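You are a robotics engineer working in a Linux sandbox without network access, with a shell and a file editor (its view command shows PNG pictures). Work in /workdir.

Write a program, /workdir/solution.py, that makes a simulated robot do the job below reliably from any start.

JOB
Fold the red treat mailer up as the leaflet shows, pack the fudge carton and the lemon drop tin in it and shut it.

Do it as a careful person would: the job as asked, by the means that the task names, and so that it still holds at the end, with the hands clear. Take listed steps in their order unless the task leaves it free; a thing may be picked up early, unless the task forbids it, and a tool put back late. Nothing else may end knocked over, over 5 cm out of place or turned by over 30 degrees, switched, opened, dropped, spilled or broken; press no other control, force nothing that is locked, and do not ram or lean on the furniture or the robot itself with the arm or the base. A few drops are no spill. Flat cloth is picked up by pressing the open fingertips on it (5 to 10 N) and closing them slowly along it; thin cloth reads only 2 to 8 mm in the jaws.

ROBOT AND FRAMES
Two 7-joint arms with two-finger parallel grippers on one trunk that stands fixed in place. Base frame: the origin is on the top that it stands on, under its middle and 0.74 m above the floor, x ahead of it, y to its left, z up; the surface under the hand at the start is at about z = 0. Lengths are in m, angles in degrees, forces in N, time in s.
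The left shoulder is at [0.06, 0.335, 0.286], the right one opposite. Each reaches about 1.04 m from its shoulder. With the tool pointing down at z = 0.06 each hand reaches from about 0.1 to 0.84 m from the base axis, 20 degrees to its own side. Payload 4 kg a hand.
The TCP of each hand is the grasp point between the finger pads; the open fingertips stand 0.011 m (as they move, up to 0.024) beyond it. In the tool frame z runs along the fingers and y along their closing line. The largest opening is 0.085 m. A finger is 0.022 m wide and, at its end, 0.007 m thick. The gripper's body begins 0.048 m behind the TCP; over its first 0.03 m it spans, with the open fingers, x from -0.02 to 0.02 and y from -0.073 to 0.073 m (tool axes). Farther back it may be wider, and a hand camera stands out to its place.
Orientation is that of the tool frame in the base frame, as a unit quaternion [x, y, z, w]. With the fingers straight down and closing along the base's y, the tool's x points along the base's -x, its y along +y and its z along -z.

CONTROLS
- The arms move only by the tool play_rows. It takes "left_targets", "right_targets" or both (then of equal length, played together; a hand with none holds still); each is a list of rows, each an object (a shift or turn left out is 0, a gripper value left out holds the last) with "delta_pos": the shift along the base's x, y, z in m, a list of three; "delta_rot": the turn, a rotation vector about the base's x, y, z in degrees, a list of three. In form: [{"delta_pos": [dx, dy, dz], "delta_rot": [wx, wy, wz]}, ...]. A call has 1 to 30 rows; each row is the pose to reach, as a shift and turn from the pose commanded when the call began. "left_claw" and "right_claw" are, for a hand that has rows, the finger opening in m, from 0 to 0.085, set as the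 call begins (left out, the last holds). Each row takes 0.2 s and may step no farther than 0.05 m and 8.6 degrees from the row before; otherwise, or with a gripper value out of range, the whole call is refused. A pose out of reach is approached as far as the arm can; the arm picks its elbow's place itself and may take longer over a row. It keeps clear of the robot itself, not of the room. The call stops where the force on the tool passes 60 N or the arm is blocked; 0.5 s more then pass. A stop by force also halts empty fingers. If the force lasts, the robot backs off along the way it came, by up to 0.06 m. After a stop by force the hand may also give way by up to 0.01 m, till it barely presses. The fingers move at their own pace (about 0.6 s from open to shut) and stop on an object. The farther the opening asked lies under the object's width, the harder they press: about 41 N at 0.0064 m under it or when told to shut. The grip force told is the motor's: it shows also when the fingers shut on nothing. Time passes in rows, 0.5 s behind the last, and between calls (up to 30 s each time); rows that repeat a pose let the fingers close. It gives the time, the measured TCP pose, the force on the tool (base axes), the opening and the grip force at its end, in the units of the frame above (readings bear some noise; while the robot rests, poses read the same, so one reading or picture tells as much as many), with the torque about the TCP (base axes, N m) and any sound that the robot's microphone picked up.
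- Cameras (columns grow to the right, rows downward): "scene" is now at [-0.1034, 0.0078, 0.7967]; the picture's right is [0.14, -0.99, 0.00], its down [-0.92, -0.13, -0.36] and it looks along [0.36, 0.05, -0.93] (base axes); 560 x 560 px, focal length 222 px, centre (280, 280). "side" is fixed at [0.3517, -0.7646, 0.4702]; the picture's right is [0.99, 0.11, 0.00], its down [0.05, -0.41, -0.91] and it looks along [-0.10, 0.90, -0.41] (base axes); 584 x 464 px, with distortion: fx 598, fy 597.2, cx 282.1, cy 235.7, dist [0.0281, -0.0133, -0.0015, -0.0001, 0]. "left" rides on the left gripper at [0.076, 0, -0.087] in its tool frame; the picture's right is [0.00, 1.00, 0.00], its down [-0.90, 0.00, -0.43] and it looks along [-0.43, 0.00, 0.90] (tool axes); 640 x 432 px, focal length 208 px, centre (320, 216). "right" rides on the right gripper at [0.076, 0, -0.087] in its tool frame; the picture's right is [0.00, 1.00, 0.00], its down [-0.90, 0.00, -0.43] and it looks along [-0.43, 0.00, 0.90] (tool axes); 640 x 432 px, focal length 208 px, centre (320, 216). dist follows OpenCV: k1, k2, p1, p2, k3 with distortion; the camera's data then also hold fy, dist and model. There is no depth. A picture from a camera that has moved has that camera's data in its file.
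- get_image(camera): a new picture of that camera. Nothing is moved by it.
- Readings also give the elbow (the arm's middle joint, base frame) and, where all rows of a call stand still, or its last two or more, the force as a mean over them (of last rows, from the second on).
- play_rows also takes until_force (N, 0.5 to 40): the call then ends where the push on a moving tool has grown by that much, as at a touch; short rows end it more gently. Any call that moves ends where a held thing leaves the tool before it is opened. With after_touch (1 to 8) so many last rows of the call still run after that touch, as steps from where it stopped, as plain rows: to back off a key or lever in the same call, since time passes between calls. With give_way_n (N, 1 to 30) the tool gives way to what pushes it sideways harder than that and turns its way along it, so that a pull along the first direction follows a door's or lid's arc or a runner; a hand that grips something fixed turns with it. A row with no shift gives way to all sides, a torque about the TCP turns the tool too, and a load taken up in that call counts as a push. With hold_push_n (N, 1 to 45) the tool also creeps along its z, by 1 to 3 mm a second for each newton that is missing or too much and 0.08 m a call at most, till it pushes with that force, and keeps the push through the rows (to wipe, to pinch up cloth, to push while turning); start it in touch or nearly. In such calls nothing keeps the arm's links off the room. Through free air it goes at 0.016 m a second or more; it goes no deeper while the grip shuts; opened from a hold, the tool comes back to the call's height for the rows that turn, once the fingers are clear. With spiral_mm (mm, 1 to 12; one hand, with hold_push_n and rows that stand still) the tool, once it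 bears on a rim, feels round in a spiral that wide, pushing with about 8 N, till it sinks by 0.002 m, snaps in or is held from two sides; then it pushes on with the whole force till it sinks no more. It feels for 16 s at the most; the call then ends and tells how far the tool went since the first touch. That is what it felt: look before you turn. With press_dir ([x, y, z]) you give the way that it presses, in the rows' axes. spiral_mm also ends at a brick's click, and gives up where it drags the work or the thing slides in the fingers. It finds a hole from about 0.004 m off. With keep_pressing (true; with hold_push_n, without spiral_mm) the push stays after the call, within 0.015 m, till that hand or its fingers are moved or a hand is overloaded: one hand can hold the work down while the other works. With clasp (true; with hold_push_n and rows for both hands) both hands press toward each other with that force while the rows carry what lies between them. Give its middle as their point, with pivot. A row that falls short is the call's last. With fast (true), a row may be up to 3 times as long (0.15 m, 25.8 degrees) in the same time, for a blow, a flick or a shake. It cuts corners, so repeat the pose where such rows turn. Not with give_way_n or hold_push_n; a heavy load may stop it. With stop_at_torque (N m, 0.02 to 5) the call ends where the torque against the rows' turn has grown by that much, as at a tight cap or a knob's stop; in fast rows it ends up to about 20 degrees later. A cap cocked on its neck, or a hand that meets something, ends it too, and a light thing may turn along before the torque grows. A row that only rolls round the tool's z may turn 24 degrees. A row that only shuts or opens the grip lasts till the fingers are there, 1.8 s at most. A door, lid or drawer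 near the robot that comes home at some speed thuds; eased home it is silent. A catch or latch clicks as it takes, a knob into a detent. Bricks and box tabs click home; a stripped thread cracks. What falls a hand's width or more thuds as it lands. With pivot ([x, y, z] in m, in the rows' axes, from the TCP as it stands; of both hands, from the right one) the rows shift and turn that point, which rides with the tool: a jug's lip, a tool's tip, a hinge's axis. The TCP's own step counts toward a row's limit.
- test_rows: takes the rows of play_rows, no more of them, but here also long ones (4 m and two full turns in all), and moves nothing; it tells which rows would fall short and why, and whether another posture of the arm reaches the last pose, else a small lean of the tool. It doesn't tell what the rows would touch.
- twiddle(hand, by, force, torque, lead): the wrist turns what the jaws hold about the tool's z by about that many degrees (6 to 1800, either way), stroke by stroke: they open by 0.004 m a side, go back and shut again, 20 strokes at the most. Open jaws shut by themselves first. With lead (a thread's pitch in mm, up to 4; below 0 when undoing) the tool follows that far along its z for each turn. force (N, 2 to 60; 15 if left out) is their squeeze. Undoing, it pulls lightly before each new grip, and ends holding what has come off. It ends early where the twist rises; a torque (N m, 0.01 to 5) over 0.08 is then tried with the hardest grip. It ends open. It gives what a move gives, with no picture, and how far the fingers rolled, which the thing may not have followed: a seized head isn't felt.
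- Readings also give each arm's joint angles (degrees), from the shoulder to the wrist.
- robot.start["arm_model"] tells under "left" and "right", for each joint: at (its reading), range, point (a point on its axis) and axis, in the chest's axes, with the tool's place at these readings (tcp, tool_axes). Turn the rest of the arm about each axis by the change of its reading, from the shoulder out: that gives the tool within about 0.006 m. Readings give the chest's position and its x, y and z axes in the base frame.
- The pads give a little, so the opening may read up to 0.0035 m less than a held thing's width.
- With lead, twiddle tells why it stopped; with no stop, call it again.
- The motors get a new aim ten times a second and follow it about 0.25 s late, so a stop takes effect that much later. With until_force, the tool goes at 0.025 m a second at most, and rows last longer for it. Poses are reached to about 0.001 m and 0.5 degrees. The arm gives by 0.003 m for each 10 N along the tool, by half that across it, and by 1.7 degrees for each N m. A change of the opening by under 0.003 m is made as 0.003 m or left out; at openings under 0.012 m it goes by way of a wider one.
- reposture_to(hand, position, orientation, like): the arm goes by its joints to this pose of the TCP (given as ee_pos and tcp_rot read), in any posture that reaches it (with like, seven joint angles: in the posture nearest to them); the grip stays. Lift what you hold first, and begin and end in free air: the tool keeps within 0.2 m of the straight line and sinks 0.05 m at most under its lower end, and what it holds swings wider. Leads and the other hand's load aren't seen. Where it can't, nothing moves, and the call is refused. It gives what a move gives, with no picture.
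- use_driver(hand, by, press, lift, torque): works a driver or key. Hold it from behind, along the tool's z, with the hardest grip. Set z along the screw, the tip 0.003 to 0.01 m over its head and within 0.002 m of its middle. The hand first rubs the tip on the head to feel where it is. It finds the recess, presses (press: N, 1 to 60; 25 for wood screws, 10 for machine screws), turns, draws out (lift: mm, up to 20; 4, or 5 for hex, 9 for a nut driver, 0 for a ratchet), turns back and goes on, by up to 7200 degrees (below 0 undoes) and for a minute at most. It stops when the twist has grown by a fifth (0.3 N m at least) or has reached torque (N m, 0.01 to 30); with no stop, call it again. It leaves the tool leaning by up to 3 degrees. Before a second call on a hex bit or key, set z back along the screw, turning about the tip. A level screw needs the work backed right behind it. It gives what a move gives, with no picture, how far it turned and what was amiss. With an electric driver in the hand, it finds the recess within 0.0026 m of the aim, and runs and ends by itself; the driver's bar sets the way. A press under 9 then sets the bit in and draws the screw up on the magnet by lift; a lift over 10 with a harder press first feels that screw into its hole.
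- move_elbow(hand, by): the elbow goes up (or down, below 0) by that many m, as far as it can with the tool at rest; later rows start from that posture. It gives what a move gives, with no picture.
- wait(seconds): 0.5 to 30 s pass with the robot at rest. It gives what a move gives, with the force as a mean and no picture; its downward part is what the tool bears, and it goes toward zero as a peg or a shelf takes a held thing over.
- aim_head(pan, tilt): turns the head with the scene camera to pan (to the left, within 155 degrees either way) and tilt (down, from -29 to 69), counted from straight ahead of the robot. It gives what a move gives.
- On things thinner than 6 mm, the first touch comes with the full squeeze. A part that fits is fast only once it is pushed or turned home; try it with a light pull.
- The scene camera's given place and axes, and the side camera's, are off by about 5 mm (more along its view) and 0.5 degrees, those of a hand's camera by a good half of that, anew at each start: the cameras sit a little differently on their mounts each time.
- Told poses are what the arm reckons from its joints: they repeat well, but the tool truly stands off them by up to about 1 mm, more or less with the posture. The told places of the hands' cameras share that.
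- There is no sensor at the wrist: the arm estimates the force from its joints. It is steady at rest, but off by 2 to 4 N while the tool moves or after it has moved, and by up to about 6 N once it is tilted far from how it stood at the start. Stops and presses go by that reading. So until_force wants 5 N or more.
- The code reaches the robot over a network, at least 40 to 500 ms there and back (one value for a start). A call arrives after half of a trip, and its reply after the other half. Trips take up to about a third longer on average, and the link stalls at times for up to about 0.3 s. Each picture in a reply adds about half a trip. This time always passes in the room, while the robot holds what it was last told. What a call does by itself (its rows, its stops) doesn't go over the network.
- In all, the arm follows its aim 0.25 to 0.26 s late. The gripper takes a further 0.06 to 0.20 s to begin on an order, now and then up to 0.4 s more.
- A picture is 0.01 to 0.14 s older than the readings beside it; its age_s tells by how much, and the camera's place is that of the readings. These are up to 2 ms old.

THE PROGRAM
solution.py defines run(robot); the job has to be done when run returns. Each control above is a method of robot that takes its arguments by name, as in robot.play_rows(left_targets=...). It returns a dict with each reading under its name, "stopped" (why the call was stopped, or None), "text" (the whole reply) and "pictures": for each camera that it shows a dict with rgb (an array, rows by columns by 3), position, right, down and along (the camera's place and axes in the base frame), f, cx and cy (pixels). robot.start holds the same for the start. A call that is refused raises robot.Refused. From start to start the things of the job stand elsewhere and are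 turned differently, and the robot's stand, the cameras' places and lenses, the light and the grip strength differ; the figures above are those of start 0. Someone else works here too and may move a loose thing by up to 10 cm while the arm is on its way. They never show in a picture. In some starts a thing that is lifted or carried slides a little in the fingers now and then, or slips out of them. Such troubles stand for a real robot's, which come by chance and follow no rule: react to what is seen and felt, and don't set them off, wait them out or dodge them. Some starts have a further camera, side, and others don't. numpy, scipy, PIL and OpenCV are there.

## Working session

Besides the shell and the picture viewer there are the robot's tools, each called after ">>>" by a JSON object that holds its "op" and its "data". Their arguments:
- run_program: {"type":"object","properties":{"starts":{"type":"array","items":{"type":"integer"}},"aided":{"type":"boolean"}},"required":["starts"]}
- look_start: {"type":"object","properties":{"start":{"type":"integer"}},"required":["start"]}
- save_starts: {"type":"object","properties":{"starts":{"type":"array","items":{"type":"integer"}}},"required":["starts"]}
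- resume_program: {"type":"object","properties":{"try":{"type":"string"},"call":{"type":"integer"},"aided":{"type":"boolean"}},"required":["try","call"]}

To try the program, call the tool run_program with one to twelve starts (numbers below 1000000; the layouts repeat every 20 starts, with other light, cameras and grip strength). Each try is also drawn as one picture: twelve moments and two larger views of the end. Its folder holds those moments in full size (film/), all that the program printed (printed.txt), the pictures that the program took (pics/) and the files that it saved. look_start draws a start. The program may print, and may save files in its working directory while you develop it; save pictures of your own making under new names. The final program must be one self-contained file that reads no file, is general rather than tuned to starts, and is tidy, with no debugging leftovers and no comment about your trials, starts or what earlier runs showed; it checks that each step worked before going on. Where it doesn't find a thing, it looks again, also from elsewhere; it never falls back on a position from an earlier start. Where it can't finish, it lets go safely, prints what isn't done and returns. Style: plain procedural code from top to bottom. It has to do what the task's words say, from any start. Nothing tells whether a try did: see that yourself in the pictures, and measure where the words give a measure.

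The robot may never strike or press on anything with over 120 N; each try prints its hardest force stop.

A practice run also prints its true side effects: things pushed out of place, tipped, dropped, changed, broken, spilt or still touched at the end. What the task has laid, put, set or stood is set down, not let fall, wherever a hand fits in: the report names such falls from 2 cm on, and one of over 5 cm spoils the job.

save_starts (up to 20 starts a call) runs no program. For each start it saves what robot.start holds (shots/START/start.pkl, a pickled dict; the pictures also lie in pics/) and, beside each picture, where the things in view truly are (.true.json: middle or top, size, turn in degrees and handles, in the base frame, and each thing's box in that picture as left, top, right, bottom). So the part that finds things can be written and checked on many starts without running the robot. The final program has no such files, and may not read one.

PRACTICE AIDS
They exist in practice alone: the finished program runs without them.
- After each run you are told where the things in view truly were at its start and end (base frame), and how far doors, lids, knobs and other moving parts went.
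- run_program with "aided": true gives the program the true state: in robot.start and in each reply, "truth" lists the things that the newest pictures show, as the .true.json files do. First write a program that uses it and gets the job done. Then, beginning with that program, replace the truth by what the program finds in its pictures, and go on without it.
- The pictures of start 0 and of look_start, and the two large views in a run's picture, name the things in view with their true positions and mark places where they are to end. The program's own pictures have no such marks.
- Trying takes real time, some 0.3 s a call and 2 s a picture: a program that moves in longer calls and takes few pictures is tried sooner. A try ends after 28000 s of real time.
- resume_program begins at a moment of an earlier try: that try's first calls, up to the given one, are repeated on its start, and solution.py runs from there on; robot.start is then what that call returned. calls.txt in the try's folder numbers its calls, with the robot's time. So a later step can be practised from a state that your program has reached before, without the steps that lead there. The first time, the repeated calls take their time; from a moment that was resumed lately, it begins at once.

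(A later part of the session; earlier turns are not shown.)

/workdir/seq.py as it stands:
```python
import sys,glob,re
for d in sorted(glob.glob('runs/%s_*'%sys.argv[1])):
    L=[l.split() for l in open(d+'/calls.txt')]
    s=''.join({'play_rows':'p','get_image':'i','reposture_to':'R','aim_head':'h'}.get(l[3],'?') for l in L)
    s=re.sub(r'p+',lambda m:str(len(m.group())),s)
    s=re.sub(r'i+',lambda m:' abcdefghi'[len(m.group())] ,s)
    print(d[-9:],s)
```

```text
truly, at the end (base frame, m): red treat mailer middle [0.394, -0.012, 0.002], turned 180.0 degrees; fudge carton middle [0.407, -0.041, 0.012], turned -1.0 degrees; red treat mailer inside top [0.394, -0.016, 0.003], turned 180.0 degrees; lemon drop tin middle [0.337, -0.01, 0.012], turned 78.0 degrees; red treat mailer right wall top middle [0.304, -0.012, 0.059], turned to 91.8 degrees (shut 90.0, open 0.0); red treat mailer lid middle [0.394, -0.013, 0.062], turned to 86.0 degrees (shut 90.0, open 0.0); red treat mailer back wall middle [0.394, -0.063, 0.031], turned to 91.3 degrees (shut 90.0, open 0.0); red treat mailer right back ear middle [0.304, -0.04, 0.029], turned to 89.5 degrees (shut 90.0, open 0.0); red treat mailer tuck flap middle [0.395, 0.037, 0.039], turned to 93.4 degrees (shut 90.0, open 0.0); red treat mailer right lid wing middle [0.311, -0.011, 0.041], turned to 87.6 degrees (shut 90.0, open 0.0); red treat mailer front wall middle [0.395, 0.04, 0.03], turned to 89.2 degrees (shut 90.0, open 0.0); red treat mailer right front ear middle [0.304, 0.018, 0.029], turned to 89.4 degrees (shut 90.0, open 0.0); red treat mailer right inner wall middle [0.307, -0.012, 0.031], turned to 88.7 degrees (shut 90.0, open 0.0); red treat mailer right outer wall middle [0.301, -0.012, 0.031],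 turned to 89.6 degrees (shut 90.0, open 0.0); red treat mailer left wall top middle [0.484, -0.013, 0.059], turned to 92.8 degrees (shut 90.0, open 0.0); red treat mailer left lid wing middle [0.467, -0.012, 0.043], turned to 117.1 degrees (shut 90.0, open 0.0)
truly, parts that move: red treat mailer right front ear turns from 90 (shut) to 0 (open) degrees: -0 at the start, -27.9 to 160.9 on the way, 89.4 at the end; red treat mailer right wall top turns from 90 (shut) to 0 (open) degrees: -0 at the start, -1 to 99.1 on the way, 91.8 at the end; red treat mailer right outer wall turns from 90 (shut) to 0 (open) degrees: -0 at the start, -0.1 to 90.5 on the way, 89.6 at the end; red treat mailer right inner wall turns from 90 (shut) to 0 (open) degrees: -0 at the start, -0 to 109.2 on the way, 88.7 at the end; red treat mailer front wall turns from 90 (shut) to 0 (open) degrees: 0 at the start, 0 to 146.8 on the way, 89.2 at the end; red treat mailer left inner wall turns from 90 (shut) to 0 (open) degrees: -0 at the start, -0 to 108.8 on the way, 86.4 at the end; red treat mailer left front ear turns from 90 (shut) to 0 (open) degrees: -0 at the start, -27.9 to 157.8 on the way, 89.4 at the end; red treat mailer right back ear turns from 90 (shut) to 0 (open) degrees: 0 at the start, -7.9 to 146.7 on the way, 89.5 at the end
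The mailer is folded, packed and shut.

start 1464: the program ran to its end; ended at 686 s after 400 calls; force stops 0; side effects: none; picture: runs/100_start1464/film.png
truly, at the start (base frame, m): red treat mailer middle [0.285, -0.172, 0.002], turned 70.0 degrees; fudge carton middle [0.381, 0.161, 0.009], turned 78.0 degrees; red treat mailer inside top [0.281, -0.171, 0.003], turned 70.0 degrees; lemon drop tin middle [0.249, 0.097, 0.009], turned -16.0 degrees; red treat mailer right inner wall middle [0.349, 0.003, 0.002], turned to -0.0 degrees (shut 90.0, open 0.0); red treat mailer right wall top middle [0.339, -0.027, 0.002], turned to -0.0 degrees (shut 90.0, open 0.0); red treat mailer right outer wall middle [0.327, -0.057, 0.002], turned to -0.0 degrees (shut 90.0, open 0.0); red treat mailer left front ear middle [0.321, -0.305, 0.002], turned to -0.0 degrees (shut 90.0, open 0.0); red treat mailer right front ear middle [0.398, -0.094, 0.002], turned to -0.0 degrees (shut 90.0, open 0.0); red treat mailer front wall middle [0.36, -0.2, 0.002], turned to 0.0 degrees (shut 90.0, open 0.0); red treat mailer right back ear middle [0.25, -0.039, 0.002], turned to 0.0 degrees (shut 90.0, open 0.0); red treat mailer left outer wall middle [0.243, -0.287, 0.002], turned to -0.0 degrees (shut 90.0, open 0.0); red treat mailer left wall top middle [0.232, -0.317, 0.002], turned to -0.0 degrees (shut 90.0, open 0.0); red treat mailer left inner wall middle [0.221, -0.347, 0.002], turned to -0.0 degrees (shut 90.0, open 0.0); red treat mailer right lid wing middle [0.171, -0.02, 0.002], turned to 0.0 degrees (shut 90.0, open 0.0); red treat mailer left back ear middle [0.172, -0.25, 0.002], turned to 0.0 degrees (shut 90.0, open 0.0)
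truly, at the end (base frame, m): red treat mailer middle [0.393, 0.014, 0.002], turned -1.0 degrees; fudge carton middle [0.419, 0.022, 0.012], turned 179.0 degrees; red treat mailer inside top [0.393, 0.018, 0.003], turned -1.0 degrees; lemon drop tin middle [0.345, 0.009, 0.012], turned 33.0 degrees; red treat mailer left wall top middle [0.303, 0.016, 0.059], turned to 93.0 degrees (shut 90.0, open 0.0); red treat mailer back wall middle [0.394, 0.065, 0.031], turned to 91.2 degrees (shut 90.0, open 0.0); red treat mailer lid middle [0.393, 0.014, 0.057], turned to 91.5 degrees (shut 90.0, open 0.0); red treat mailer left back ear middle [0.303, 0.044, 0.029], turned to 89.5 degrees (shut 90.0, open 0.0); red treat mailer left lid wing middle [0.311, 0.017, 0.036], turned to 90.5 degrees (shut 90.0, open 0.0); red treat mailer front wall middle [0.392, -0.038, 0.03], turned to 89.3 degrees (shut 90.0, open 0.0); red treat mailer tuck flap middle [0.392, -0.035, 0.029], turned to 88.1 degrees (shut 90.0, open 0.0); red treat mailer left inner wall middle [0.307, 0.016, 0.031], turned to 86.3 degrees (shut 90.0, open 0.0); red treat mailer left outer wall middle [0.299, 0.016, 0.031], turned to 89.5 degrees (shut 90.0, open 0.0); red treat mailer left front ear middle [0.302, -0.014, 0.029], turned to 89.4 degrees (shut 90.0, open 0.0); red treat mailer right wall top middle [0.483, 0.012, 0.059], turned to 92.2 degrees (shut 90.0, open 0.0); red treat mailer right back ear middle [0.484, 0.041, 0.029], turned to 89.4 degrees (shut 90.0, open 0.0)
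truly, parts that move: red treat mailer right inner wall turns from 90 (shut) to 0 (open) degrees: -0 at the start, -0 to 100 on the way, 87 at the end; red treat mailer right wall top turns from 90 (shut) to 0 (open) degrees: -0 at the start, -1 to 98.7 on the way, 92.2 at the end; red treat mailer right outer wall turns from 90 (shut) to 0 (open) degrees: -0 at the start, -0.1 to 90.5 on the way, 89.5 at the end; red treat mailer left front ear turns from 90 (shut) to 0 (open) degrees: -0 at the start, -29.9 to 163.9 on the way, 89.4 at the end; red treat mailer right front ear turns from 90 (shut) to 0 (open) degrees: -0 at the start, -29.9 to 163.4 on the way, 89.4 at the end; red treat mailer front wall turns from 90 (shut) to 0 (open) degrees: 0 at the start, 0 to 147.4 on the way, 89.3 at the end; red treat mailer right back ear turns from 90 (shut) to 0 (open) degrees: 0 at the start, -8 to 144.6 on the way, 89.4 at the end; red treat mailer left outer wall turns from 90 (shut) to 0 (open) degrees: -0 at the start, -0 to 90.5 on the way, 89.5 at the end
The mailer is folded, packed and shut.

start 1486: the program ran to its end; ended at 734 s after 399 calls; force stops 0; side effects: none; picture: runs/100_start1486/film.png
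truly, at the start (base frame, m): red treat mailer middle [0.32, 0.131, 0.002], turned 101.0 degrees; fudge carton middle [0.194, -0.201, 0.009], turned -158.0 degrees; red treat mailer inside top [0.316, 0.13, 0.003], turned 101.0 degrees; lemon drop tin middle [0.412, -0.16, 0.009], turned 172.0 degrees; mailer leaflet middle [0.637, 0.252, 0.133], turned -74.0 degrees; red treat mailer right front ear middle [0.376, 0.257, 0.002], turned to -0.0 degrees (shut 90.0, open 0.0); red treat mailer front wall middle [0.399, 0.147, 0.002], turned to 0.0 degrees (shut 90.0, open 0.0); red treat mailer right outer wall middle [0.296, 0.251, 0.002], turned to -0.0 degrees (shut 90.0, open 0.0); red treat mailer right wall top middle [0.29, 0.283, 0.002], turned to -0.0 degrees (shut 90.0, open 0.0); red treat mailer right inner wall middle [0.284, 0.314, 0.002], turned to -0.0 degrees (shut 90.0, open 0.0); red treat mailer left inner wall middle [0.357, -0.052, 0.002], turned to -0.0 degrees (shut 90.0, open 0.0); red treat mailer left front ear middle [0.42, 0.036, 0.002], turned to -0.0 degrees (shut 90.0, open 0.0); red treat mailer left wall top middle [0.351, -0.021, 0.002], turned to -0.0 degrees (shut 90.0, open 0.0); red treat mailer left outer wall middle [0.345, 0.011, 0.002], turned to -0.0 degrees (shut 90.0, open 0.0); red treat mailer right back ear middle [0.221, 0.226, 0.002], turned to 0.0 degrees (shut 90.0, open 0.0); red treat mailer back wall middle [0.241, 0.115, 0.002], turned to -0.0 degrees (shut 90.0, open 0.0)
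truly, at the end (base frame, m): red treat mailer middle [0.395, -0.013, 0.002], turned -178.0 degrees; fudge carton middle [0.423, -0.029, 0.012], turned -178.0 degrees; red treat mailer inside top [0.395, -0.017, 0.003], turned -178.0 degrees; lemon drop tin middle [0.345, -0.013, 0.012], turned 148.0 degrees; red treat mailer right wall top middle [0.305, -0.016, 0.06], turned to 90.5 degrees (shut 90.0, open 0.0); red treat mailer back wall middle [0.397, -0.064, 0.031], turned to 91.2 degrees (shut 90.0, open 0.0); red treat mailer lid middle [0.395, -0.014, 0.057], turned to 91.5 degrees (shut 90.0, open 0.0); red treat mailer right back ear middle [0.306, -0.044, 0.029], turned to 89.4 degrees (shut 90.0, open 0.0); red treat mailer right lid wing middle [0.313, -0.016, 0.036], turned to 90.2 degrees (shut 90.0, open 0.0); red treat mailer front wall middle [0.394, 0.039, 0.03], turned to 89.2 degrees (shut 90.0, open 0.0); red treat mailer tuck flap middle [0.394, 0.036, 0.029], turned to 88.1 degrees (shut 90.0, open 0.0); red treat mailer right inner wall middle [0.309, -0.015, 0.031], turned to 88.8 degrees (shut 90.0, open 0.0); red treat mailer right outer wall middle [0.302, -0.016, 0.031], turned to 89.5 degrees (shut 90.0, open 0.0); red treat mailer right front ear middle [0.304, 0.014, 0.029], turned to 89.4 degrees (shut 90.0, open 0.0); red treat mailer left wall top middle [0.485, -0.011, 0.059], turned to 91.7 degrees (shut 90.0, open 0.0); red treat mailer left back ear middle [0.486, -0.039, 0.029], turned to 89.5 degrees (shut 90.0, open 0.0)
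truly, parts that move: red treat mailer right front ear turns from 90 (shut) to 0 (open) degrees: -0 at the start, -27.9 to 161.8 on the way, 89.4 at the end; red treat mailer front wall turns from 90 (shut) to 0 (open) degrees: 0 at the start, 0 to 146.6 on the way, 89.2 at the end; red treat mailer right outer wall turns from 90 (shut) to 0 (open) degrees: -0 at the start, -0.2 to 90.5 on the way, 89.5 at the end; red treat mailer right wall top turns from 90 (shut) to 0 (open) degrees: -0 at the start, -1 to 98.7 on the way, 90.5 at the end; red treat mailer right inner wall turns from 90 (shut) to 0 (open) degrees: -0 at the start, -0 to 110.4 on the way, 88.8 at the end; red treat mailer left inner wall turns from 90 (shut) to 0 (open) degrees: -0 at the start, -0 to 110.3 on the way, 87.6 at the end; red treat mailer left front ear turns from 90 (shut) to 0 (open) degrees: -0 at the start, -27.9 to 159.8 on the way, 89.4 at the end; red treat mailer left wall top turns from 90 (shut) to 0 (open) degrees: -0 at the start, -0 to 99.1 on the way, 91.7 at the end
The mailer is folded, packed and shut.

start 1507: the program ran to its end; ended at 647 s after 386 calls; force stops 0; side effects: none; picture: runs/100_start1507/film.png
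truly, at the start (base frame, m): red treat mailer middle [0.375, 0.115, 0.002], turned 40.0 degrees; fudge carton middle [0.456, -0.075, 0.009], turned 88.0 degrees; red treat mailer inside top [0.372, 0.118, 0.003], turned 40.0 degrees; lemon drop tin middle [0.208, -0.129, 0.009], turned -114.0 degrees; red treat mailer right back ear middle [0.41, 0.248, 0.002], turned to 0.0 degrees (shut 90.0, open 0.0); red treat mailer right inner wall middle [0.517, 0.236, 0.002], turned to -0.0 degrees (shut 90.0, open 0.0); red treat mailer right wall top middle [0.493, 0.215, 0.002], turned to -0.0 degrees (shut 90.0, open 0.0); mailer leaflet middle [0.669, 0.186, 0.133], turned -95.0 degrees; red treat mailer right outer wall middle [0.468, 0.194, 0.002], turned to -0.0 degrees (shut 90.0, open 0.0); red treat mailer right lid wing middle [0.35, 0.304, 0.002], turned to 0.0 degrees (shut 90.0, open 0.0); red treat mailer right front ear middle [0.512, 0.128, 0.002], turned to -0.0 degrees (shut 90.0, open 0.0); red treat mailer back wall middle [0.323, 0.177, 0.002], turned to -0.0 degrees (shut 90.0, open 0.0); red treat mailer left front ear middle [0.34, -0.018, 0.002], turned to -0.0 degrees (shut 90.0, open 0.0); red treat mailer lid middle [0.272, 0.237, 0.002], turned to -0.0 degrees (shut 90.0, open 0.0); red treat mailer front wall middle [0.427, 0.054, 0.002], turned to 0.0 degrees (shut 90.0, open 0.0); red treat mailer tuck flap middle [0.223, 0.294, 0.002], turned to -0.0 degrees (shut 90.0, open 0.0)
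truly, at the end (base frame, m): red treat mailer middle [0.393, -0.014, 0.002], turned -179.0 degrees; fudge carton middle [0.423, -0.028, 0.012], turned 0.0 degrees; red treat mailer inside top [0.393, -0.018, 0.003], turned -179.0 degrees; lemon drop tin middle [0.344, -0.014, 0.012], turned -169.0 degrees; red treat mailer right wall top middle [0.303, -0.015, 0.059], turned to 91.4 degrees (shut 90.0, open 0.0); red treat mailer back wall middle [0.394, -0.065, 0.031], turned to 91.2 degrees (shut 90.0, open 0.0); red treat mailer lid middle [0.393, -0.015, 0.057], turned to 91.5 degrees (shut 90.0, open 0.0); red treat mailer right back ear middle [0.304, -0.044, 0.029], turned to 89.4 degrees (shut 90.0, open 0.0); red treat mailer right lid wing middle [0.311, -0.016, 0.036], turned to 90.0 degrees (shut 90.0, open 0.0); red treat mailer front wall middle [0.393, 0.038, 0.03], turned to 89.2 degrees (shut 90.0, open 0.0); red treat mailer tuck flap middle [0.393, 0.035, 0.029], turned to 88.1 degrees (shut 90.0, open 0.0); red treat mailer right inner wall middle [0.307, -0.015, 0.031], turned to 87.9 degrees (shut 90.0, open 0.0); red treat mailer right outer wall middle [0.3, -0.015, 0.031], turned to 89.5 degrees (shut 90.0, open 0.0); red treat mailer right front ear middle [0.303, 0.014, 0.029], turned to 89.4 degrees (shut 90.0, open 0.0); red treat mailer left wall top middle [0.484, -0.013, 0.059], turned to 92.3 degrees (shut 90.0, open 0.0); red treat mailer left back ear middle [0.484, -0.042, 0.029], turned to 89.5 degrees (shut 90.0, open 0.0)
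truly, parts that move: red treat mailer right back ear turns from 90 (shut) to 0 (open) degrees: 0 at the start, -8 to 146.2 on the way, 89.4 at the end; red treat mailer right inner wall turns from 90 (shut) to 0 (open) degrees: -0 at the start, -0 to 110.7 on the way, 87.9 at the end; red treat mailer right wall top turns from 90 (shut) to 0 (open) degrees: -0 at the start, -1 to 98.8 on the way, 91.4 at the end; red treat mailer right outer wall turns from 90 (shut) to 0 (open) degrees: -0 at the start, -0.3 to 90.5 on the way, 89.5 at the end; red treat mailer right lid wing turns from 90 (shut) to 0 (open) degrees: 0 at the start, -0.7 to 159.1 on the way, 90 at the end; red treat mailer right front ear turns from 90 (shut) to 0 (open) degrees: -0 at the start, -27.9 to 160.8 on the way, 89.4 at the end; red treat mailer back wall turns from 90 (shut) to 0 (open) degrees: -0 at the start, -0 to 140 on the way, 91.2 at the end; red treat mailer left front ear turns from 90 (shut) to 0 (open) degrees: -0 at the start, -27.9 to 160.9 on the way, 89.4 at the end
The mailer is folded, packed and shut.

start 1529: the program ran to its end; ended at 732 s after 399 calls; force stops 0; side effects: none; picture: runs/100_start1529/film.png
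truly, at the start (base frame, m): red treat mailer middle [0.198, 0.223, 0.002], turned -93.0 degrees; fudge carton middle [0.365, -0.12, 0.009], turned -76.0 degrees; red treat mailer inside top [0.202, 0.223, 0.003], turned -93.0 degrees; lemon drop tin middle [0.425, -0.264, 0.009], turned 50.0 degrees; red treat mailer left lid wing middle [0.362, 0.319, 0.002], turned to 0.0 degrees (shut 90.0, open 0.0); mailer leaflet middle [0.677, 0.15, 0.133], turned -96.0 degrees; red treat mailer tuck flap middle [0.432, 0.212, 0.002], turned to -0.0 degrees (shut 90.0, open 0.0); red treat mailer right lid wing middle [0.352, 0.113, 0.002], turned to 0.0 degrees (shut 90.0, open 0.0); red treat mailer left back ear middle [0.282, 0.332, 0.002], turned to 0.0 degrees (shut 90.0, open 0.0); red treat mailer right back ear middle [0.271, 0.107, 0.002], turned to 0.0 degrees (shut 90.0, open 0.0); red treat mailer lid middle [0.357, 0.216, 0.002], turned to -0.0 degrees (shut 90.0, open 0.0); red treat mailer right inner wall middle [0.189, 0.037, 0.002], turned to -0.0 degrees (shut 90.0, open 0.0); red treat mailer right wall top middle [0.19, 0.069, 0.002], turned to -0.0 degrees (shut 90.0, open 0.0); red treat mailer left inner wall middle [0.207, 0.409, 0.002], turned to -0.0 degrees (shut 90.0, open 0.0); red treat mailer right outer wall middle [0.192, 0.101, 0.002], turned to -0.0 degrees (shut 90.0, open 0.0); red treat mailer left wall top middle [0.205, 0.378, 0.002], turned to -0.0 degrees (shut 90.0, open 0.0)
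truly, at the end (base frame, m): red treat mailer middle [0.393, -0.016, 0.002], turned -180.0 degrees; fudge carton middle [0.422, -0.027, 0.012], turned -1.0 degrees; red treat mailer inside top [0.393, -0.02, 0.003], turned -180.0 degrees; lemon drop tin middle [0.347, -0.014, 0.012], turned 41.0 degrees; red treat mailer right wall top middle [0.303, -0.016, 0.06], turned to 90.8 degrees (shut 90.0, open 0.0); red treat mailer back wall middle [0.393, -0.066, 0.031], turned to 91.2 degrees (shut 90.0, open 0.0); red treat mailer lid middle [0.393, -0.016, 0.057], turned to 91.5 degrees (shut 90.0, open 0.0); red treat mailer right back ear middle [0.303, -0.044, 0.029], turned to 89.4 degrees (shut 90.0, open 0.0); red treat mailer right lid wing middle [0.312, -0.017, 0.036], turned to 91.9 degrees (shut 90.0, open 0.0); red treat mailer front wall middle [0.393, 0.036, 0.03], turned to 89.3 degrees (shut 90.0, open 0.0); red treat mailer tuck flap middle [0.393, 0.033, 0.029], turned to 88.1 degrees (shut 90.0, open 0.0); red treat mailer right inner wall middle [0.307, -0.016, 0.031], turned to 88.5 degrees (shut 90.0, open 0.0); red treat mailer right outer wall middle [0.3, -0.016, 0.031], turned to 89.5 degrees (shut 90.0, open 0.0); red treat mailer right front ear middle [0.303, 0.014, 0.029], turned to 89.4 degrees (shut 90.0, open 0.0); red treat mailer left wall top middle [0.483, -0.015, 0.059], turned to 92.3 degrees (shut 90.0, open 0.0); red treat mailer left back ear middle [0.483, -0.044, 0.029], turned to 89.5 degrees (shut 90.0, open 0.0)
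truly, parts that move: red treat mailer left lid wing turns from 90 (shut) to 0 (open) degrees: 0 at the start, 0 to 156.3 on the way, 88.9 at the end; red treat mailer tuck flap turns from 90 (shut) to 0 (open) degrees: -0 at the start, -1.6 to 116.5 on the way, 88.1 at the end; red treat mailer right lid wing turns from 90 (shut) to 0 (open) degrees: 0 at the start, -0.8 to 162.2 on the way, 91.9 at the end; red treat mailer left back ear turns from 90 (shut) to 0 (open) degrees: 0 at the start, -8.1 to 145.3 on the way, 89.5 at the end; red treat mailer right back ear turns from 90 (shut) to 0 (open) degrees: 0 at the start, -8.1 to 148.4 on the way, 89.4 at the end; red treat mailer lid turns from 90 (shut) to 0 (open) degrees: -0 at the start, -19 to 91.5 on the way, 91.5 at the end; red treat mailer right inner wall turns from 90 (shut) to 0 (open) degrees: -0 at the start, -0 to 110.3 on the way, 88.5 at the end; red treat mailer right wall top turns from 90 (shut) to 0 (open) degrees: -0 at the start, -1 to 99 on the way, 90.8 at the end
The mailer is folded, packed and shut.

start 1558: the program ran to its end; ended at 705 s after 398 calls; force stops 0; side effects: none; picture: runs/100_start1558/film.png
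truly, at the start (base frame, m): red treat mailer middle [0.546, 0.045, 0.002], turned 155.0 degrees; fudge carton middle [0.248, -0.135, 0.009], turned -148.0 degrees; red treat mailer inside top [0.545, 0.042, 0.003], turned 155.0 degrees; lemon drop tin middle [0.225, 0.217, 0.009], turned 30.0 degrees; mailer leaflet middle [0.48, -0.33, 0.133], turned 180.0 degrees; red treat mailer right front ear middle [0.477, 0.164, 0.002], turned to -0.0 degrees (shut 90.0, open 0.0); red treat mailer tuck flap middle [0.448, -0.168, 0.002], turned to -0.0 degrees (shut 90.0, open 0.0); red treat mailer lid middle [0.48, -0.099, 0.002], turned to -0.0 degrees (shut 90.0, open 0.0); red treat mailer right lid wing middle [0.386, -0.056, 0.002], turned to 0.0 degrees (shut 90.0, open 0.0); red treat mailer right wall top middle [0.406, 0.11, 0.002], turned to -0.0 degrees (shut 90.0, open 0.0); red treat mailer right outer wall middle [0.435, 0.097, 0.002], turned to -0.0 degrees (shut 90.0, open 0.0); red treat mailer right inner wall middle [0.377, 0.124, 0.002], turned to -0.0 degrees (shut 90.0, open 0.0); red treat mailer front wall middle [0.58, 0.118, 0.002], turned to 0.0 degrees (shut 90.0, open 0.0); red treat mailer left lid wing middle [0.573, -0.143, 0.002], turned to 0.0 degrees (shut 90.0, open 0.0); red treat mailer back wall middle [0.513, -0.028, 0.002], turned to -0.0 degrees (shut 90.0, open 0.0); red treat mailer right back ear middle [0.411, 0.021, 0.002], turned to 0.0 degrees (shut 90.0, open 0.0)
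truly, at the end (base frame, m): red treat mailer middle [0.425, 0.075, 0.002], turned 0.0 degrees; fudge carton middle [0.452, 0.092, 0.012], turned -179.0 degrees; red treat mailer inside top [0.425, 0.079, 0.003], turned 0.0 degrees; lemon drop tin middle [0.373, 0.071, 0.012], turned 64.0 degrees; red treat mailer left wall top middle [0.335, 0.075, 0.059], turned to 92.4 degrees (shut 90.0, open 0.0); red treat mailer left back ear middle [0.335, 0.103, 0.029], turned to 89.5 degrees (shut 90.0, open 0.0); red treat mailer left lid wing middle [0.343, 0.076, 0.036], turned to 90.8 degrees (shut 90.0, open 0.0); red treat mailer lid middle [0.425, 0.076, 0.057], turned to 91.5 degrees (shut 90.0, open 0.0); red treat mailer left inner wall middle [0.339, 0.075, 0.031], turned to 86.9 degrees (shut 90.0, open 0.0); red treat mailer left outer wall middle [0.332, 0.075, 0.031], turned to 89.5 degrees (shut 90.0, open 0.0); red treat mailer back wall middle [0.425, 0.126, 0.031], turned to 91.2 degrees (shut 90.0, open 0.0); red treat mailer left front ear middle [0.335, 0.045, 0.029], turned to 89.4 degrees (shut 90.0, open 0.0); red treat mailer tuck flap middle [0.425, 0.026, 0.029], turned to 88.1 degrees (shut 90.0, open 0.0); red treat mailer front wall middle [0.425, 0.023, 0.03], turned to 89.3 degrees (shut 90.0, open 0.0); red treat mailer right wall top middle [0.515, 0.076, 0.06], turned to 91.0 degrees (shut 90.0, open 0.0); mailer leaflet middle [0.48, -0.33, 0.133], turned 180.0 degrees
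truly, parts that move: red treat mailer right front ear turns from 90 (shut) to 0 (open) degrees: -0 at the start, -27.9 to 161.6 on the way, 89.4 at the end; red treat mailer tuck flap turns from 90 (shut) to 0 (open) degrees: -0 at the start, -1.7 to 115.7 on the way, 88.1 at the end; red treat mailer lid turns from 90 (shut) to 0 (open) degrees: -0 at the start, -18.9 to 91.5 on the way, 91.5 at the end; red treat mailer right lid wing turns from 90 (shut) to 0 (open) degrees: 0 at the start, -0.3 to 159.3 on the way, 90.2 at the end; red treat mailer right wall top turns from 90 (shut) to 0 (open) degrees: -0 at the start, -0.9 to 98.7 on the way, 91 at the end; red treat mailer right outer wall turns from 90 (shut) to 0 (open) degrees: -0 at the start, -0.7 to 90.5 on the way, 89.5 at the end; red treat mailer right inner wall turns from 90 (shut) to 0 (open) degrees: -0 at the start, -0 to 110.3 on the way, 88.3 at the end; red treat mailer front wall turns from 90 (shut) to 0 (open) degrees: 0 at the start, 0 to 146.8 on the way, 89.3 at the end
The mailer is folded, packed and shut.

start 1570: the program ran to its end; ended at 654 s after 390 calls; force stops 0; side effects: none; picture: runs/100_start1570/film.png
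truly, at the start (base frame, m): red treat mailer middle [0.386, 0.141, 0.002], turned 106.0 degrees; fudge carton middle [0.384, -0.13, 0.009], turned -89.0 degrees; red treat mailer inside top [0.382, 0.14, 0.003], turned 106.0 degrees; lemon drop tin middle [0.132, -0.115, 0.009], turned -180.0 degrees; red treat mailer right front ear middle [0.431, 0.27, 0.002], turned to -0.0 degrees (shut 90.0, open 0.0); red treat mailer right outer wall middle [0.353, 0.258, 0.002], turned to -0.0 degrees (shut 90.0, open 0.0); mailer leaflet middle [0.638, 0.146, 0.133], turned -84.0 degrees; red treat mailer right wall top middle [0.344, 0.29, 0.002], turned to -0.0 degrees (shut 90.0, open 0.0); red treat mailer front wall middle [0.463, 0.163, 0.002], turned to 0.0 degrees (shut 90.0, open 0.0); red treat mailer right inner wall middle [0.335, 0.32, 0.002], turned to -0.0 degrees (shut 90.0, open 0.0); red treat mailer right back ear middle [0.279, 0.227, 0.002], turned to 0.0 degrees (shut 90.0, open 0.0); red treat mailer left inner wall middle [0.438, -0.038, 0.002], turned to -0.0 degrees (shut 90.0, open 0.0); red treat mailer left wall top middle [0.429, -0.008, 0.002], turned to -0.0 degrees (shut 90.0, open 0.0); red treat mailer back wall middle [0.309, 0.118, 0.002], turned to -0.0 degrees (shut 90.0, open 0.0); red treat mailer left front ear middle [0.493, 0.054, 0.002], turned to -0.0 degrees (shut 90.0, open 0.0); red treat mailer left outer wall middle [0.42, 0.023, 0.002], turned to -0.0 degrees (shut 90.0, open 0.0)
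truly, at the end (base frame, m): red treat mailer middle [0.395, -0.011, 0.002], turned -179.0 degrees; fudge carton middle [0.426, -0.026, 0.012], turned 180.0 degrees; red treat mailer inside top [0.395, -0.015, 0.003], turned -179.0 degrees; lemon drop tin middle [0.345, -0.011, 0.012], turned 109.0 degrees; red treat mailer right wall top middle [0.305, -0.012, 0.059], turned to 91.1 degrees (shut 90.0, open 0.0); red treat mailer back wall middle [0.396, -0.061, 0.031], turned to 91.2 degrees (shut 90.0, open 0.0); red treat mailer lid middle [0.395, -0.011, 0.057], turned to 91.5 degrees (shut 90.0, open 0.0); red treat mailer right back ear middle [0.305, -0.041, 0.029], turned to 89.4 degrees (shut 90.0, open 0.0); red treat mailer front wall middle [0.394, 0.041, 0.03], turned to 89.3 degrees (shut 90.0, open 0.0); red treat mailer right lid wing middle [0.313, -0.013, 0.036], turned to 90.5 degrees (shut 90.0, open 0.0); red treat mailer tuck flap middle [0.394, 0.038, 0.029], turned to 88.0 degrees (shut 90.0, open 0.0); red treat mailer right front ear middle [0.304, 0.017, 0.029], turned to 89.4 degrees (shut 90.0, open 0.0); red treat mailer right inner wall middle [0.309, -0.012, 0.031], turned to 88.2 degrees (shut 90.0, open 0.0); red treat mailer right outer wall middle [0.301, -0.012, 0.031], turned to 89.5 degrees (shut 90.0, open 0.0); red treat mailer left wall top middle [0.485, -0.009, 0.059], turned to 92.0 degrees (shut 90.0, open 0.0); red treat mailer left back ear middle [0.486, -0.037, 0.029], turned to 89.4 degrees (shut 90.0, open 0.0)
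truly, parts that move: red treat mailer right front ear turns from 90 (shut) to 0 (open) degrees: -0 at the start, -27.9 to 161.4 on the way, 89.4 at the end; red treat mailer right outer wall turns from 90 (shut) to 0 (open) degrees: -0 at the start, -0.2 to 90.5 on the way, 89.5 at the end; red treat mailer right wall top turns from 90 (shut) to 0 (open) degrees: -0 at the start, -1 to 98.8 on the way, 91.1 at the end; red treat mailer front wall turns from 90 (shut) to 0 (open) degrees: 0 at the start, 0 to 146.9 on the way, 89.3 at the end; red treat mailer right inner wall turns from 90 (shut) to 0 (open) degrees: -0 at the start, -0 to 110.6 on the way, 88.2 at the end; red treat mailer right back ear turns from 90 (shut) to 0 (open) degrees: 0 at the start, -8.5 to 145.6 on the way, 89.4 at the end; red treat mailer left inner wall turns from 90 (shut) to 0 (open) degrees: -0 at the start, -0 to 99.7 on the way, 87.3 at the end; red treat mailer left wall top turns from 90 (shut) to 0 (open) degrees: -0 at the start, -0 to 98.4 on the way, 92 at the end
The mailer is folded, packed and shut.

start 1593: the program ran to its end; ended at 622 s after 377 calls; force stops 0; side effects: none; picture: runs/100_start1593/film.png
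truly, at the start (base frame, m): red treat mailer middle [0.36, -0.087, 0.002], turned -29.0 degrees; fudge carton middle [0.44, -0.376, 0.009], turned -93.0 degrees; red treat mailer inside top [0.362, -0.084, 0.003], turned -29.0 degrees; lemon drop tin middle [0.256, -0.338, 0.009], turned -63.0 degrees; mailer leaflet middle [0.694, -0.149, 0.133], turned -90.0 degrees; red treat mailer right lid wing middle [0.528, 0.002, 0.002], turned to 0.0 degrees (shut 90.0, open 0.0); red treat mailer right back ear middle [0.497, -0.073, 0.002], turned to 0.0 degrees (shut 90.0, open 0.0); red treat mailer lid middle [0.438, 0.052, 0.002], turned to -0.0 degrees (shut 90.0, open 0.0); red treat mailer back wall middle [0.399, -0.017, 0.002], turned to -0.0 degrees (shut 90.0, open 0.0); red treat mailer tuck flap middle [0.475, 0.118, 0.002], turned to -0.0 degrees (shut 90.0, open 0.0); red treat mailer right outer wall middle [0.467, -0.147, 0.002], turned to -0.0 degrees (shut 90.0, open 0.0); red treat mailer right wall top middle [0.495, -0.163, 0.002], turned to -0.0 degrees (shut 90.0, open 0.0); red treat mailer right inner wall middle [0.522, -0.178, 0.002], turned to -0.0 degrees (shut 90.0, open 0.0); red treat mailer left lid wing middle [0.348, 0.103, 0.002], turned to 0.0 degrees (shut 90.0, open 0.0); red treat mailer right front ear middle [0.419, -0.211, 0.002], turned to -0.0 degrees (shut 90.0, open 0.0); red treat mailer left back ear middle [0.3, 0.037, 0.002], turned to 0.0 degrees (shut 90.0, open 0.0)
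truly, at the end (base frame, m): red treat mailer middle [0.394, -0.016, 0.002], turned 180.0 degrees; fudge carton middle [0.422, -0.033, 0.012], turned 179.0 degrees; red treat mailer inside top [0.394, -0.02, 0.003], turned 180.0 degrees; lemon drop tin middle [0.345, -0.013, 0.012], turned -62.0 degrees; red treat mailer right wall top middle [0.304, -0.016, 0.059], turned to 91.2 degrees (shut 90.0, open 0.0); red treat mailer back wall middle [0.394, -0.067, 0.031], turned to 91.2 degrees (shut 90.0, open 0.0); red treat mailer lid middle [0.394, -0.016, 0.057], turned to 91.5 degrees (shut 90.0, open 0.0); red treat mailer right back ear middle [0.304, -0.044, 0.029], turned to 89.4 degrees (shut 90.0, open 0.0); red treat mailer right lid wing middle [0.312, -0.017, 0.036], turned to 89.8 degrees (shut 90.0, open 0.0); red treat mailer front wall middle [0.394, 0.036, 0.03], turned to 89.3 degrees (shut 90.0, open 0.0); red treat mailer tuck flap middle [0.394, 0.033, 0.029], turned to 88.1 degrees (shut 90.0, open 0.0); red treat mailer right inner wall middle [0.308, -0.016, 0.031], turned to 88.1 degrees (shut 90.0, open 0.0); red treat mailer right outer wall middle [0.301, -0.016, 0.031], turned to 89.5 degrees (shut 90.0, open 0.0); red treat mailer right front ear middle [0.304, 0.014, 0.029], turned to 89.4 degrees (shut 90.0, open 0.0); red treat mailer left wall top middle [0.484, -0.016, 0.059], turned to 93.0 degrees (shut 90.0, open 0.0); red treat mailer left back ear middle [0.484, -0.045, 0.029], turned to 89.5 degrees (shut 90.0, open 0.0)
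truly, parts that move: red treat mailer right lid wing turns from 90 (shut) to 0 (open) degrees: 0 at the start, -0.5 to 158.9 on the way, 89.8 at the end; red treat mailer right back ear turns from 90 (shut) to 0 (open) degrees: 0 at the start, -8.4 to 147.5 on the way, 89.4 at the end; red treat mailer lid turns from 90 (shut) to 0 (open) degrees: -0 at the start, -19.5 to 91.5 on the way, 91.5 at the end; red treat mailer back wall turns from 90 (shut) to 0 (open) degrees: -0 at the start, -0 to 140.2 on the way, 91.2 at the end; red treat mailer tuck flap turns from 90 (shut) to 0 (open) degrees: -0 at the start, -3 to 115.5 on the way, 88.1 at the end; red treat mailer right outer wall turns from 90 (shut) to 0 (open) degrees: -0 at the start, -0.3 to 90.5 on the way, 89.5 at the end; red treat mailer right wall top turns from 90 (shut) to 0 (open) degrees: -0 at the start, -1 to 99.1 on the way, 91.2 at the end; red treat mailer right inner wall turns from 90 (shut) to 0 (open) degrees: -0 at the start, -0 to 110 on the way, 88.1 at the end
The mailer is folded, packed and shut.

start 1602: the program ran to its end; ended at 754 s after 401 calls; force stops 0; side effects: none; picture: runs/100_start1602/film.png
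truly, at the start (base frame, m): red treat mailer middle [0.272, -0.136, 0.002], turned 63.0 degrees; fudge carton middle [0.098, 0.208, 0.009], turned 16.0 degrees; red treat mailer inside top [0.269, -0.134, 0.003], turned 63.0 degrees; lemon drop tin middle [0.201, 0.141, 0.009], turned -149.0 degrees; red treat mailer right inner wall middle [0.358, 0.029, 0.002], turned to -0.0 degrees (shut 90.0, open 0.0); red treat mailer right wall top middle [0.344, 0.001, 0.002], turned to -0.0 degrees (shut 90.0, open 0.0); red treat mailer right outer wall middle [0.329, -0.027, 0.002], turned to -0.0 degrees (shut 90.0, open 0.0); red treat mailer right front ear middle [0.394, -0.073, 0.002], turned to -0.0 degrees (shut 90.0, open 0.0); red treat mailer right back ear middle [0.254, 0.0, 0.002], turned to 0.0 degrees (shut 90.0, open 0.0); red treat mailer front wall middle [0.344, -0.173, 0.002], turned to 0.0 degrees (shut 90.0, open 0.0); red treat mailer right lid wing middle [0.178, 0.029, 0.002], turned to 0.0 degrees (shut 90.0, open 0.0); red treat mailer left front ear middle [0.291, -0.272, 0.002], turned to -0.0 degrees (shut 90.0, open 0.0); red treat mailer back wall middle [0.201, -0.099, 0.002], turned to -0.0 degrees (shut 90.0, open 0.0); red treat mailer left outer wall middle [0.216, -0.245, 0.002], turned to -0.0 degrees (shut 90.0, open 0.0); red treat mailer left wall top middle [0.201, -0.273, 0.002], turned to -0.0 degrees (shut 90.0, open 0.0); red treat mailer lid middle [0.131, -0.062, 0.002], turned to -0.0 degrees (shut 90.0, open 0.0)
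truly, at the end (base frame, m): red treat mailer middle [0.396, 0.01, 0.002], turned 1.0 degrees; fudge carton middle [0.422, 0.028, 0.012], turned 1.0 degrees; red treat mailer inside top [0.396, 0.014, 0.003], turned 1.0 degrees; lemon drop tin middle [0.347, 0.021, 0.012], turned -97.0 degrees; red treat mailer left wall top middle [0.306, 0.009, 0.059], turned to 92.8 degrees (shut 90.0, open 0.0); red treat mailer back wall middle [0.395, 0.061, 0.031], turned to 91.2 degrees (shut 90.0, open 0.0); red treat mailer lid middle [0.396, 0.01, 0.057], turned to 91.5 degrees (shut 90.0, open 0.0); red treat mailer left back ear middle [0.305, 0.037, 0.029], turned to 89.5 degrees (shut 90.0, open 0.0); red treat mailer front wall middle [0.397, -0.042, 0.03], turned to 89.3 degrees (shut 90.0, open 0.0); red treat mailer left lid wing middle [0.315, 0.01, 0.036], turned to 91.6 degrees (shut 90.0, open 0.0); red treat mailer tuck flap middle [0.397, -0.039, 0.029], turned to 88.1 degrees (shut 90.0, open 0.0); red treat mailer left front ear middle [0.306, -0.021, 0.029], turned to 89.4 degrees (shut 90.0, open 0.0); red treat mailer left inner wall middle [0.31, 0.009, 0.031], turned to 86.5 degrees (shut 90.0, open 0.0); red treat mailer left outer wall middle [0.302, 0.009, 0.031], turned to 89.5 degrees (shut 90.0, open 0.0); red treat mailer right wall top middle [0.486, 0.012, 0.059], turned to 91.3 degrees (shut 90.0, open 0.0); red treat mailer right back ear middle [0.486, 0.04, 0.029], turned to 89.4 degrees (shut 90.0, open 0.0)
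truly, parts that move: red treat mailer right inner wall turns from 90 (shut) to 0 (open) degrees: -0 at the start, -0 to 111.3 on the way, 88 at the end; red treat mailer right wall top turns from 90 (shut) to 0 (open) degrees: -0 at the start, -1 to 99 on the way, 91.3 at the end; red treat mailer right outer wall turns from 90 (shut) to 0 (open) degrees: -0 at the start, -0.2 to 90.5 on the way, 89.5 at the end; red treat mailer right front ear turns from 90 (shut) to 0 (open) degrees: -0 at the start, -27.5 to 161.4 on the way, 89.4 at the end; red treat mailer right back ear turns from 90 (shut) to 0 (open) degrees: 0 at the start, -11.5 to 145.6 on the way, 89.4 at the end; red treat mailer front wall turns from 90 (shut) to 0 (open) degrees: 0 at the start, 0 to 146.2 on the way, 89.3 at the end; red treat mailer right lid wing turns from 90 (shut) to 0 (open) degrees: 0 at the start, -0.1 to 165.7 on the way, 94.2 at the end; red treat mailer left front ear turns from 90 (shut) to 0 (open) degrees: -0 at the start, -27.5 to 160.4 on the way, 89.4 at the end
The mailer is folded, packed and shut.

start 1634: the program ran to its end; ended at 619 s after 378 calls; force stops 0; side effects: none; picture: runs/100_start1634/film.png
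truly, at the start (base frame, m): red treat mailer middle [0.362, -0.13, 0.002], turned 122.0 degrees; fudge carton middle [0.378, -0.386, 0.009], turned -95.0 degrees; red treat mailer inside top [0.359, -0.132, 0.003], turned 122.0 degrees; lemon drop tin middle [0.223, -0.417, 0.009], turned 44.0 degrees; red treat mailer right front ear middle [0.369, 0.007, 0.002], turned to -0.0 degrees (shut 90.0, open 0.0); red treat mailer front wall middle [0.43, -0.087, 0.002], turned to 0.0 degrees (shut 90.0, open 0.0); red treat mailer right outer wall middle [0.297, -0.027, 0.002], turned to -0.0 degrees (shut 90.0, open 0.0); red treat mailer right wall top middle [0.279, 0.001, 0.002], turned to -0.0 degrees (shut 90.0, open 0.0); red treat mailer right inner wall middle [0.262, 0.027, 0.002], turned to -0.0 degrees (shut 90.0, open 0.0); red treat mailer right back ear middle [0.235, -0.077, 0.002], turned to 0.0 degrees (shut 90.0, open 0.0); red treat mailer back wall middle [0.294, -0.173, 0.002], turned to -0.0 degrees (shut 90.0, open 0.0); mailer leaflet middle [0.639, -0.118, 0.133], turned -92.0 degrees; red treat mailer left inner wall middle [0.462, -0.288, 0.002], turned to -0.0 degrees (shut 90.0, open 0.0); red treat mailer left front ear middle [0.489, -0.183, 0.002], turned to -0.0 degrees (shut 90.0, open 0.0); red treat mailer left outer wall middle [0.428, -0.234, 0.002], turned to -0.0 degrees (shut 90.0, open 0.0); red treat mailer left wall top middle [0.445, -0.261, 0.002], turned to -0.0 degrees (shut 90.0, open 0.0)
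truly, at the end (base frame, m): red treat mailer middle [0.396, -0.011, 0.002], turned -180.0 degrees; fudge carton middle [0.425, -0.025, 0.012], turned -180.0 degrees; red treat mailer inside top [0.396, -0.015, 0.003], turned -180.0 degrees; lemon drop tin middle [0.343, -0.007, 0.012], turned 71.0 degrees; red treat mailer right wall top middle [0.306, -0.012, 0.06], turned to 91.0 degrees (shut 90.0, open 0.0); red treat mailer back wall middle [0.396, -0.062, 0.031], turned to 91.2 degrees (shut 90.0, open 0.0); red treat mailer lid middle [0.396, -0.012, 0.057], turned to 91.5 degrees (shut 90.0, open 0.0); red treat mailer right back ear middle [0.306, -0.041, 0.029], turned to 89.4 degrees (shut 90.0, open 0.0); red treat mailer front wall middle [0.395, 0.041, 0.03], turned to 89.3 degrees (shut 90.0, open 0.0); red treat mailer right lid wing middle [0.315, -0.013, 0.036], turned to 92.4 degrees (shut 90.0, open 0.0); red treat mailer tuck flap middle [0.395, 0.038, 0.029], turned to 88.1 degrees (shut 90.0, open 0.0); red treat mailer right front ear middle [0.305, 0.017, 0.029], turned to 89.4 degrees (shut 90.0, open 0.0); red treat mailer right inner wall middle [0.309, -0.012, 0.031], turned to 88.3 degrees (shut 90.0, open 0.0); red treat mailer right outer wall middle [0.302, -0.012, 0.031], turned to 89.5 degrees (shut 90.0, open 0.0); red treat mailer left wall top middle [0.486, -0.011, 0.059], turned to 91.5 degrees (shut 90.0, open 0.0); red treat mailer left back ear middle [0.486, -0.039, 0.029], turned to 89.4 degrees (shut 90.0, open 0.0)
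truly, parts that move: red treat mailer right front ear turns from 90 (shut) to 0 (open) degrees: -0 at the start, -27.9 to 159.2 on the way, 89.4 at the end; red treat mailer front wall turns from 90 (shut) to 0 (open) degrees: 0 at the start, 0 to 146.9 on the way, 89.3 at the end; red treat mailer right outer wall turns from 90 (shut) to 0 (open) degrees: -0 at the start, -0.5 to 90.4 on the way, 89.5 at the end; red treat mailer right wall top turns from 90 (shut) to 0 (open) degrees: -0 at the start, -1 to 98.6 on the way, 91 at the end; red treat mailer right inner wall turns from 90 (shut) to 0 (open) degrees: -0 at the start, -0 to 109.4 on the way, 88.3 at the end; red treat mailer right back ear turns from 90 (shut) to 0 (open) degrees: 0 at the start, -9.5 to 148.3 on the way, 89.4 at the end; red treat mailer back wall turns from 90 (shut) to 0 (open) degrees: -0 at the start, -0 to 140.7 on the way, 91.2 at the end; red treat mailer left inner wall turns from 90 (shut) to 0 (open) degrees: -0 at the start, -0 to 110.1 on the way, 87.8 at the end
The mailer is folded, packed and shut.
```

```bash
cd /workdir; python3 seq.py 100; ls runs/100_start1443/pics/*.png | sed 's/.*\///' | tail -52 | tr '\n' ' '; echo;  sed -n 335,426p runs/100_start1443/calls.txt | awk '{printf "%s:%s:%s ", $1,$2,substr($4,1,1)}'
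```

```text
start1400 hRRb1c1c1a6c1a7c1a7f1c2cRR1c13a3c12a1R12d5a1R1Rc4cR1c8e5R1c1c8h6c3c4c3c3c6f7c3c6f30c23c24c5c2a8d2a9d2c5a9c5a2c3c17c
start1421 hRRb1c1c1a7f1c3c1c2cRR1c13a3c12a1R12d5a1R1Rc4cR1c8e5R1c1c8h6c3c6f7c3c6f30c25c5c2a8d2a8d2c6a9c5a2c3c16c
start1443 hRRb1c1c1a7c1a1a1a7f1c3cRR1c14a2c12a1R12d5a1R1Rc4cR1c8e5R1c1c8h6c3c6f7c3c6f30c24c5c2a8d2a8d2c5a9c5a2c3c15f6f6f6c
start1464 hRRb1c1c1a7c1a7f1c3cRR1c14a2c12a1R12d5a1R1Rc4cR1c8e5R1c1c8h6c3c6f7c3c6f29c25c5c2a8d2a8d7d2c5a9c5a2c4c17c
start1486 hRRb1c1c1a7c1a7f1c3cRR1c14a2c12a1R12d5a1R1Rc4cR1c8e5R1c1c8h6c3c6f7c3c6f29c24c5c2a8d7d2a9d2c5a9c5a2c3c17c
start1507 hRRb1c1c1a7c1a7f1c2cRR1c14a2c12a1R12d5a1R1Rc4cR1c8e5R1c1c8h6c3c6f7c3c6f29c24c5c2a8d2a9d2c5a9c5a2c3c16c
start1529 hRRb1c1c1a7c1a7f1c3cRR1c14a2c12a1R12d5a1R1Rc4cR1c8e5R1c1c8h6c3c6f7c3c6f29c24c5c2a8d7d2a9d2c5a9c5a2c3c17c
start1558 hRRb1c1c2a7c1a7f1c3c1c2cRR1c14a2c12a1R12d5a1R1Rc4cR1c8e5R1c1c8h6c3c6f7c3c6f29c25c5c2a8d2a8d2c5a10c5a2c3c16c
start1570 hRRb1c1c1a8c1a7f1c3cRR1c14a2c12a1R12d5a1R1Rc4cR1c8e5R1c1c8h6c3c6f7c3c6f29c26c5c2a8d2a8d3c5a9c5a2c3c16c
start1593 hRRb1c1c1a7f1c2cRR1c14a2c12a1R12d5a1R1Rc4cR1c8e5R1c1c8h6c3c6f7c3c6f29c25c5c2a9d2a9d2c5a9c5a2c3c17c
start1602 hRRb1c1c1a7c1a7f1c3cRR1c13a3c11a1R13d5a1R1Rc4cR1c8e5R1c1c8h6c3c6f7c3c6f30c24c5c2a8d3a9d7d2c5a9c5a2c3c17c
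start1634 hRRb1c1c1a7f1c3cRR1c14a2c12a1R12d5a1R1Rc4cR1c8e5R1c1c8h6c3c6f7c3c6f30c24c5c2a9d2a9d2c5a9c5a2c3c17c
293_right.png 319_scene.png 320_left.png 321_right.png 327_scene.png 328_left.png 329_right.png 332_right.png 342_scene.png 343_left.png 344_right.png 345_right.png 348_right.png 357_scene.png 358_left.png 359_right.png 360_right.png 363_scene.png 364_left.png 365_right.png 371_scene.png 381_scene.png 382_left.png 383_right.png 389_scene.png 392_scene.png 393_left.png 394_right.png 398_scene.png 399_left.png 400_right.png 417_scene.png 418_left.png 419_right.png 420_scene.png 421_left.png 422_right.png 429_scene.png 430_left.png 431_right.png 432_scene.png 433_left.png 434_right.png 441_scene.png 442_left.png 443_right.png 444_scene.png 445_left.png 446_right.png 453_scene.png 454_left.png 455_right.png 
335:495.5:g 336:495.6:g 337:495.7:g 338:496.6:p 339:499.2:p 340:505.8:p 341:508.3:p 342:509.0:p 343:509.1:g 344:511.1:p 345:514.3:p 346:516.0:p 347:518.9:p 348:521.2:p 349:523.4:p 350:524.7:p 351:526.1:p 352:527.0:p 353:527.1:g 354:527.2:g 355:527.3:g 356:528.2:p 357:530.2:p 358:536.8:p 359:538.5:p 360:539.3:p 361:539.3:g 362:541.0:p 363:546.3:p 364:546.4:g 365:546.5:g 366:546.6:g 367:547.8:p 368:549.5:p 369:550.5:p 370:550.5:g 371:550.6:g 372:550.8:g 373:554.2:p 374:555.4:p 375:557.8:p 376:559.7:p 377:563.1:p 378:564.6:p 379:566.2:p 380:567.4:p 381:569.9:p 382:570.9:p 383:572.0:p 384:578.6:p 385:579.4:p 386:583.1:p 387:585.3:p 388:585.3:g 389:585.4:g 390:585.5:g 391:585.8:g 392:585.9:g 393:586.0:g 394:589.1:p 395:591.7:p 396:592.8:p 397:599.4:p 398:600.1:p 399:603.9:p 400:604.0:g 401:604.1:g 402:604.2:g 403:604.4:g 404:604.5:g 405:604.6:g 406:607.7:p 407:610.2:p 408:611.4:p 409:618.0:p 410:618.7:p 411:622.5:p 412:622.5:g 413:622.7:g 414:622.8:g 415:623.0:g 416:623.1:g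 417:623.2:g 418:626.2:p 419:628.7:p 420:629.9:p 421:636.4:p 422:637.2:p 423:641.0:p 424:641.1:g 425:641.2:g 426:641.3:g 
```

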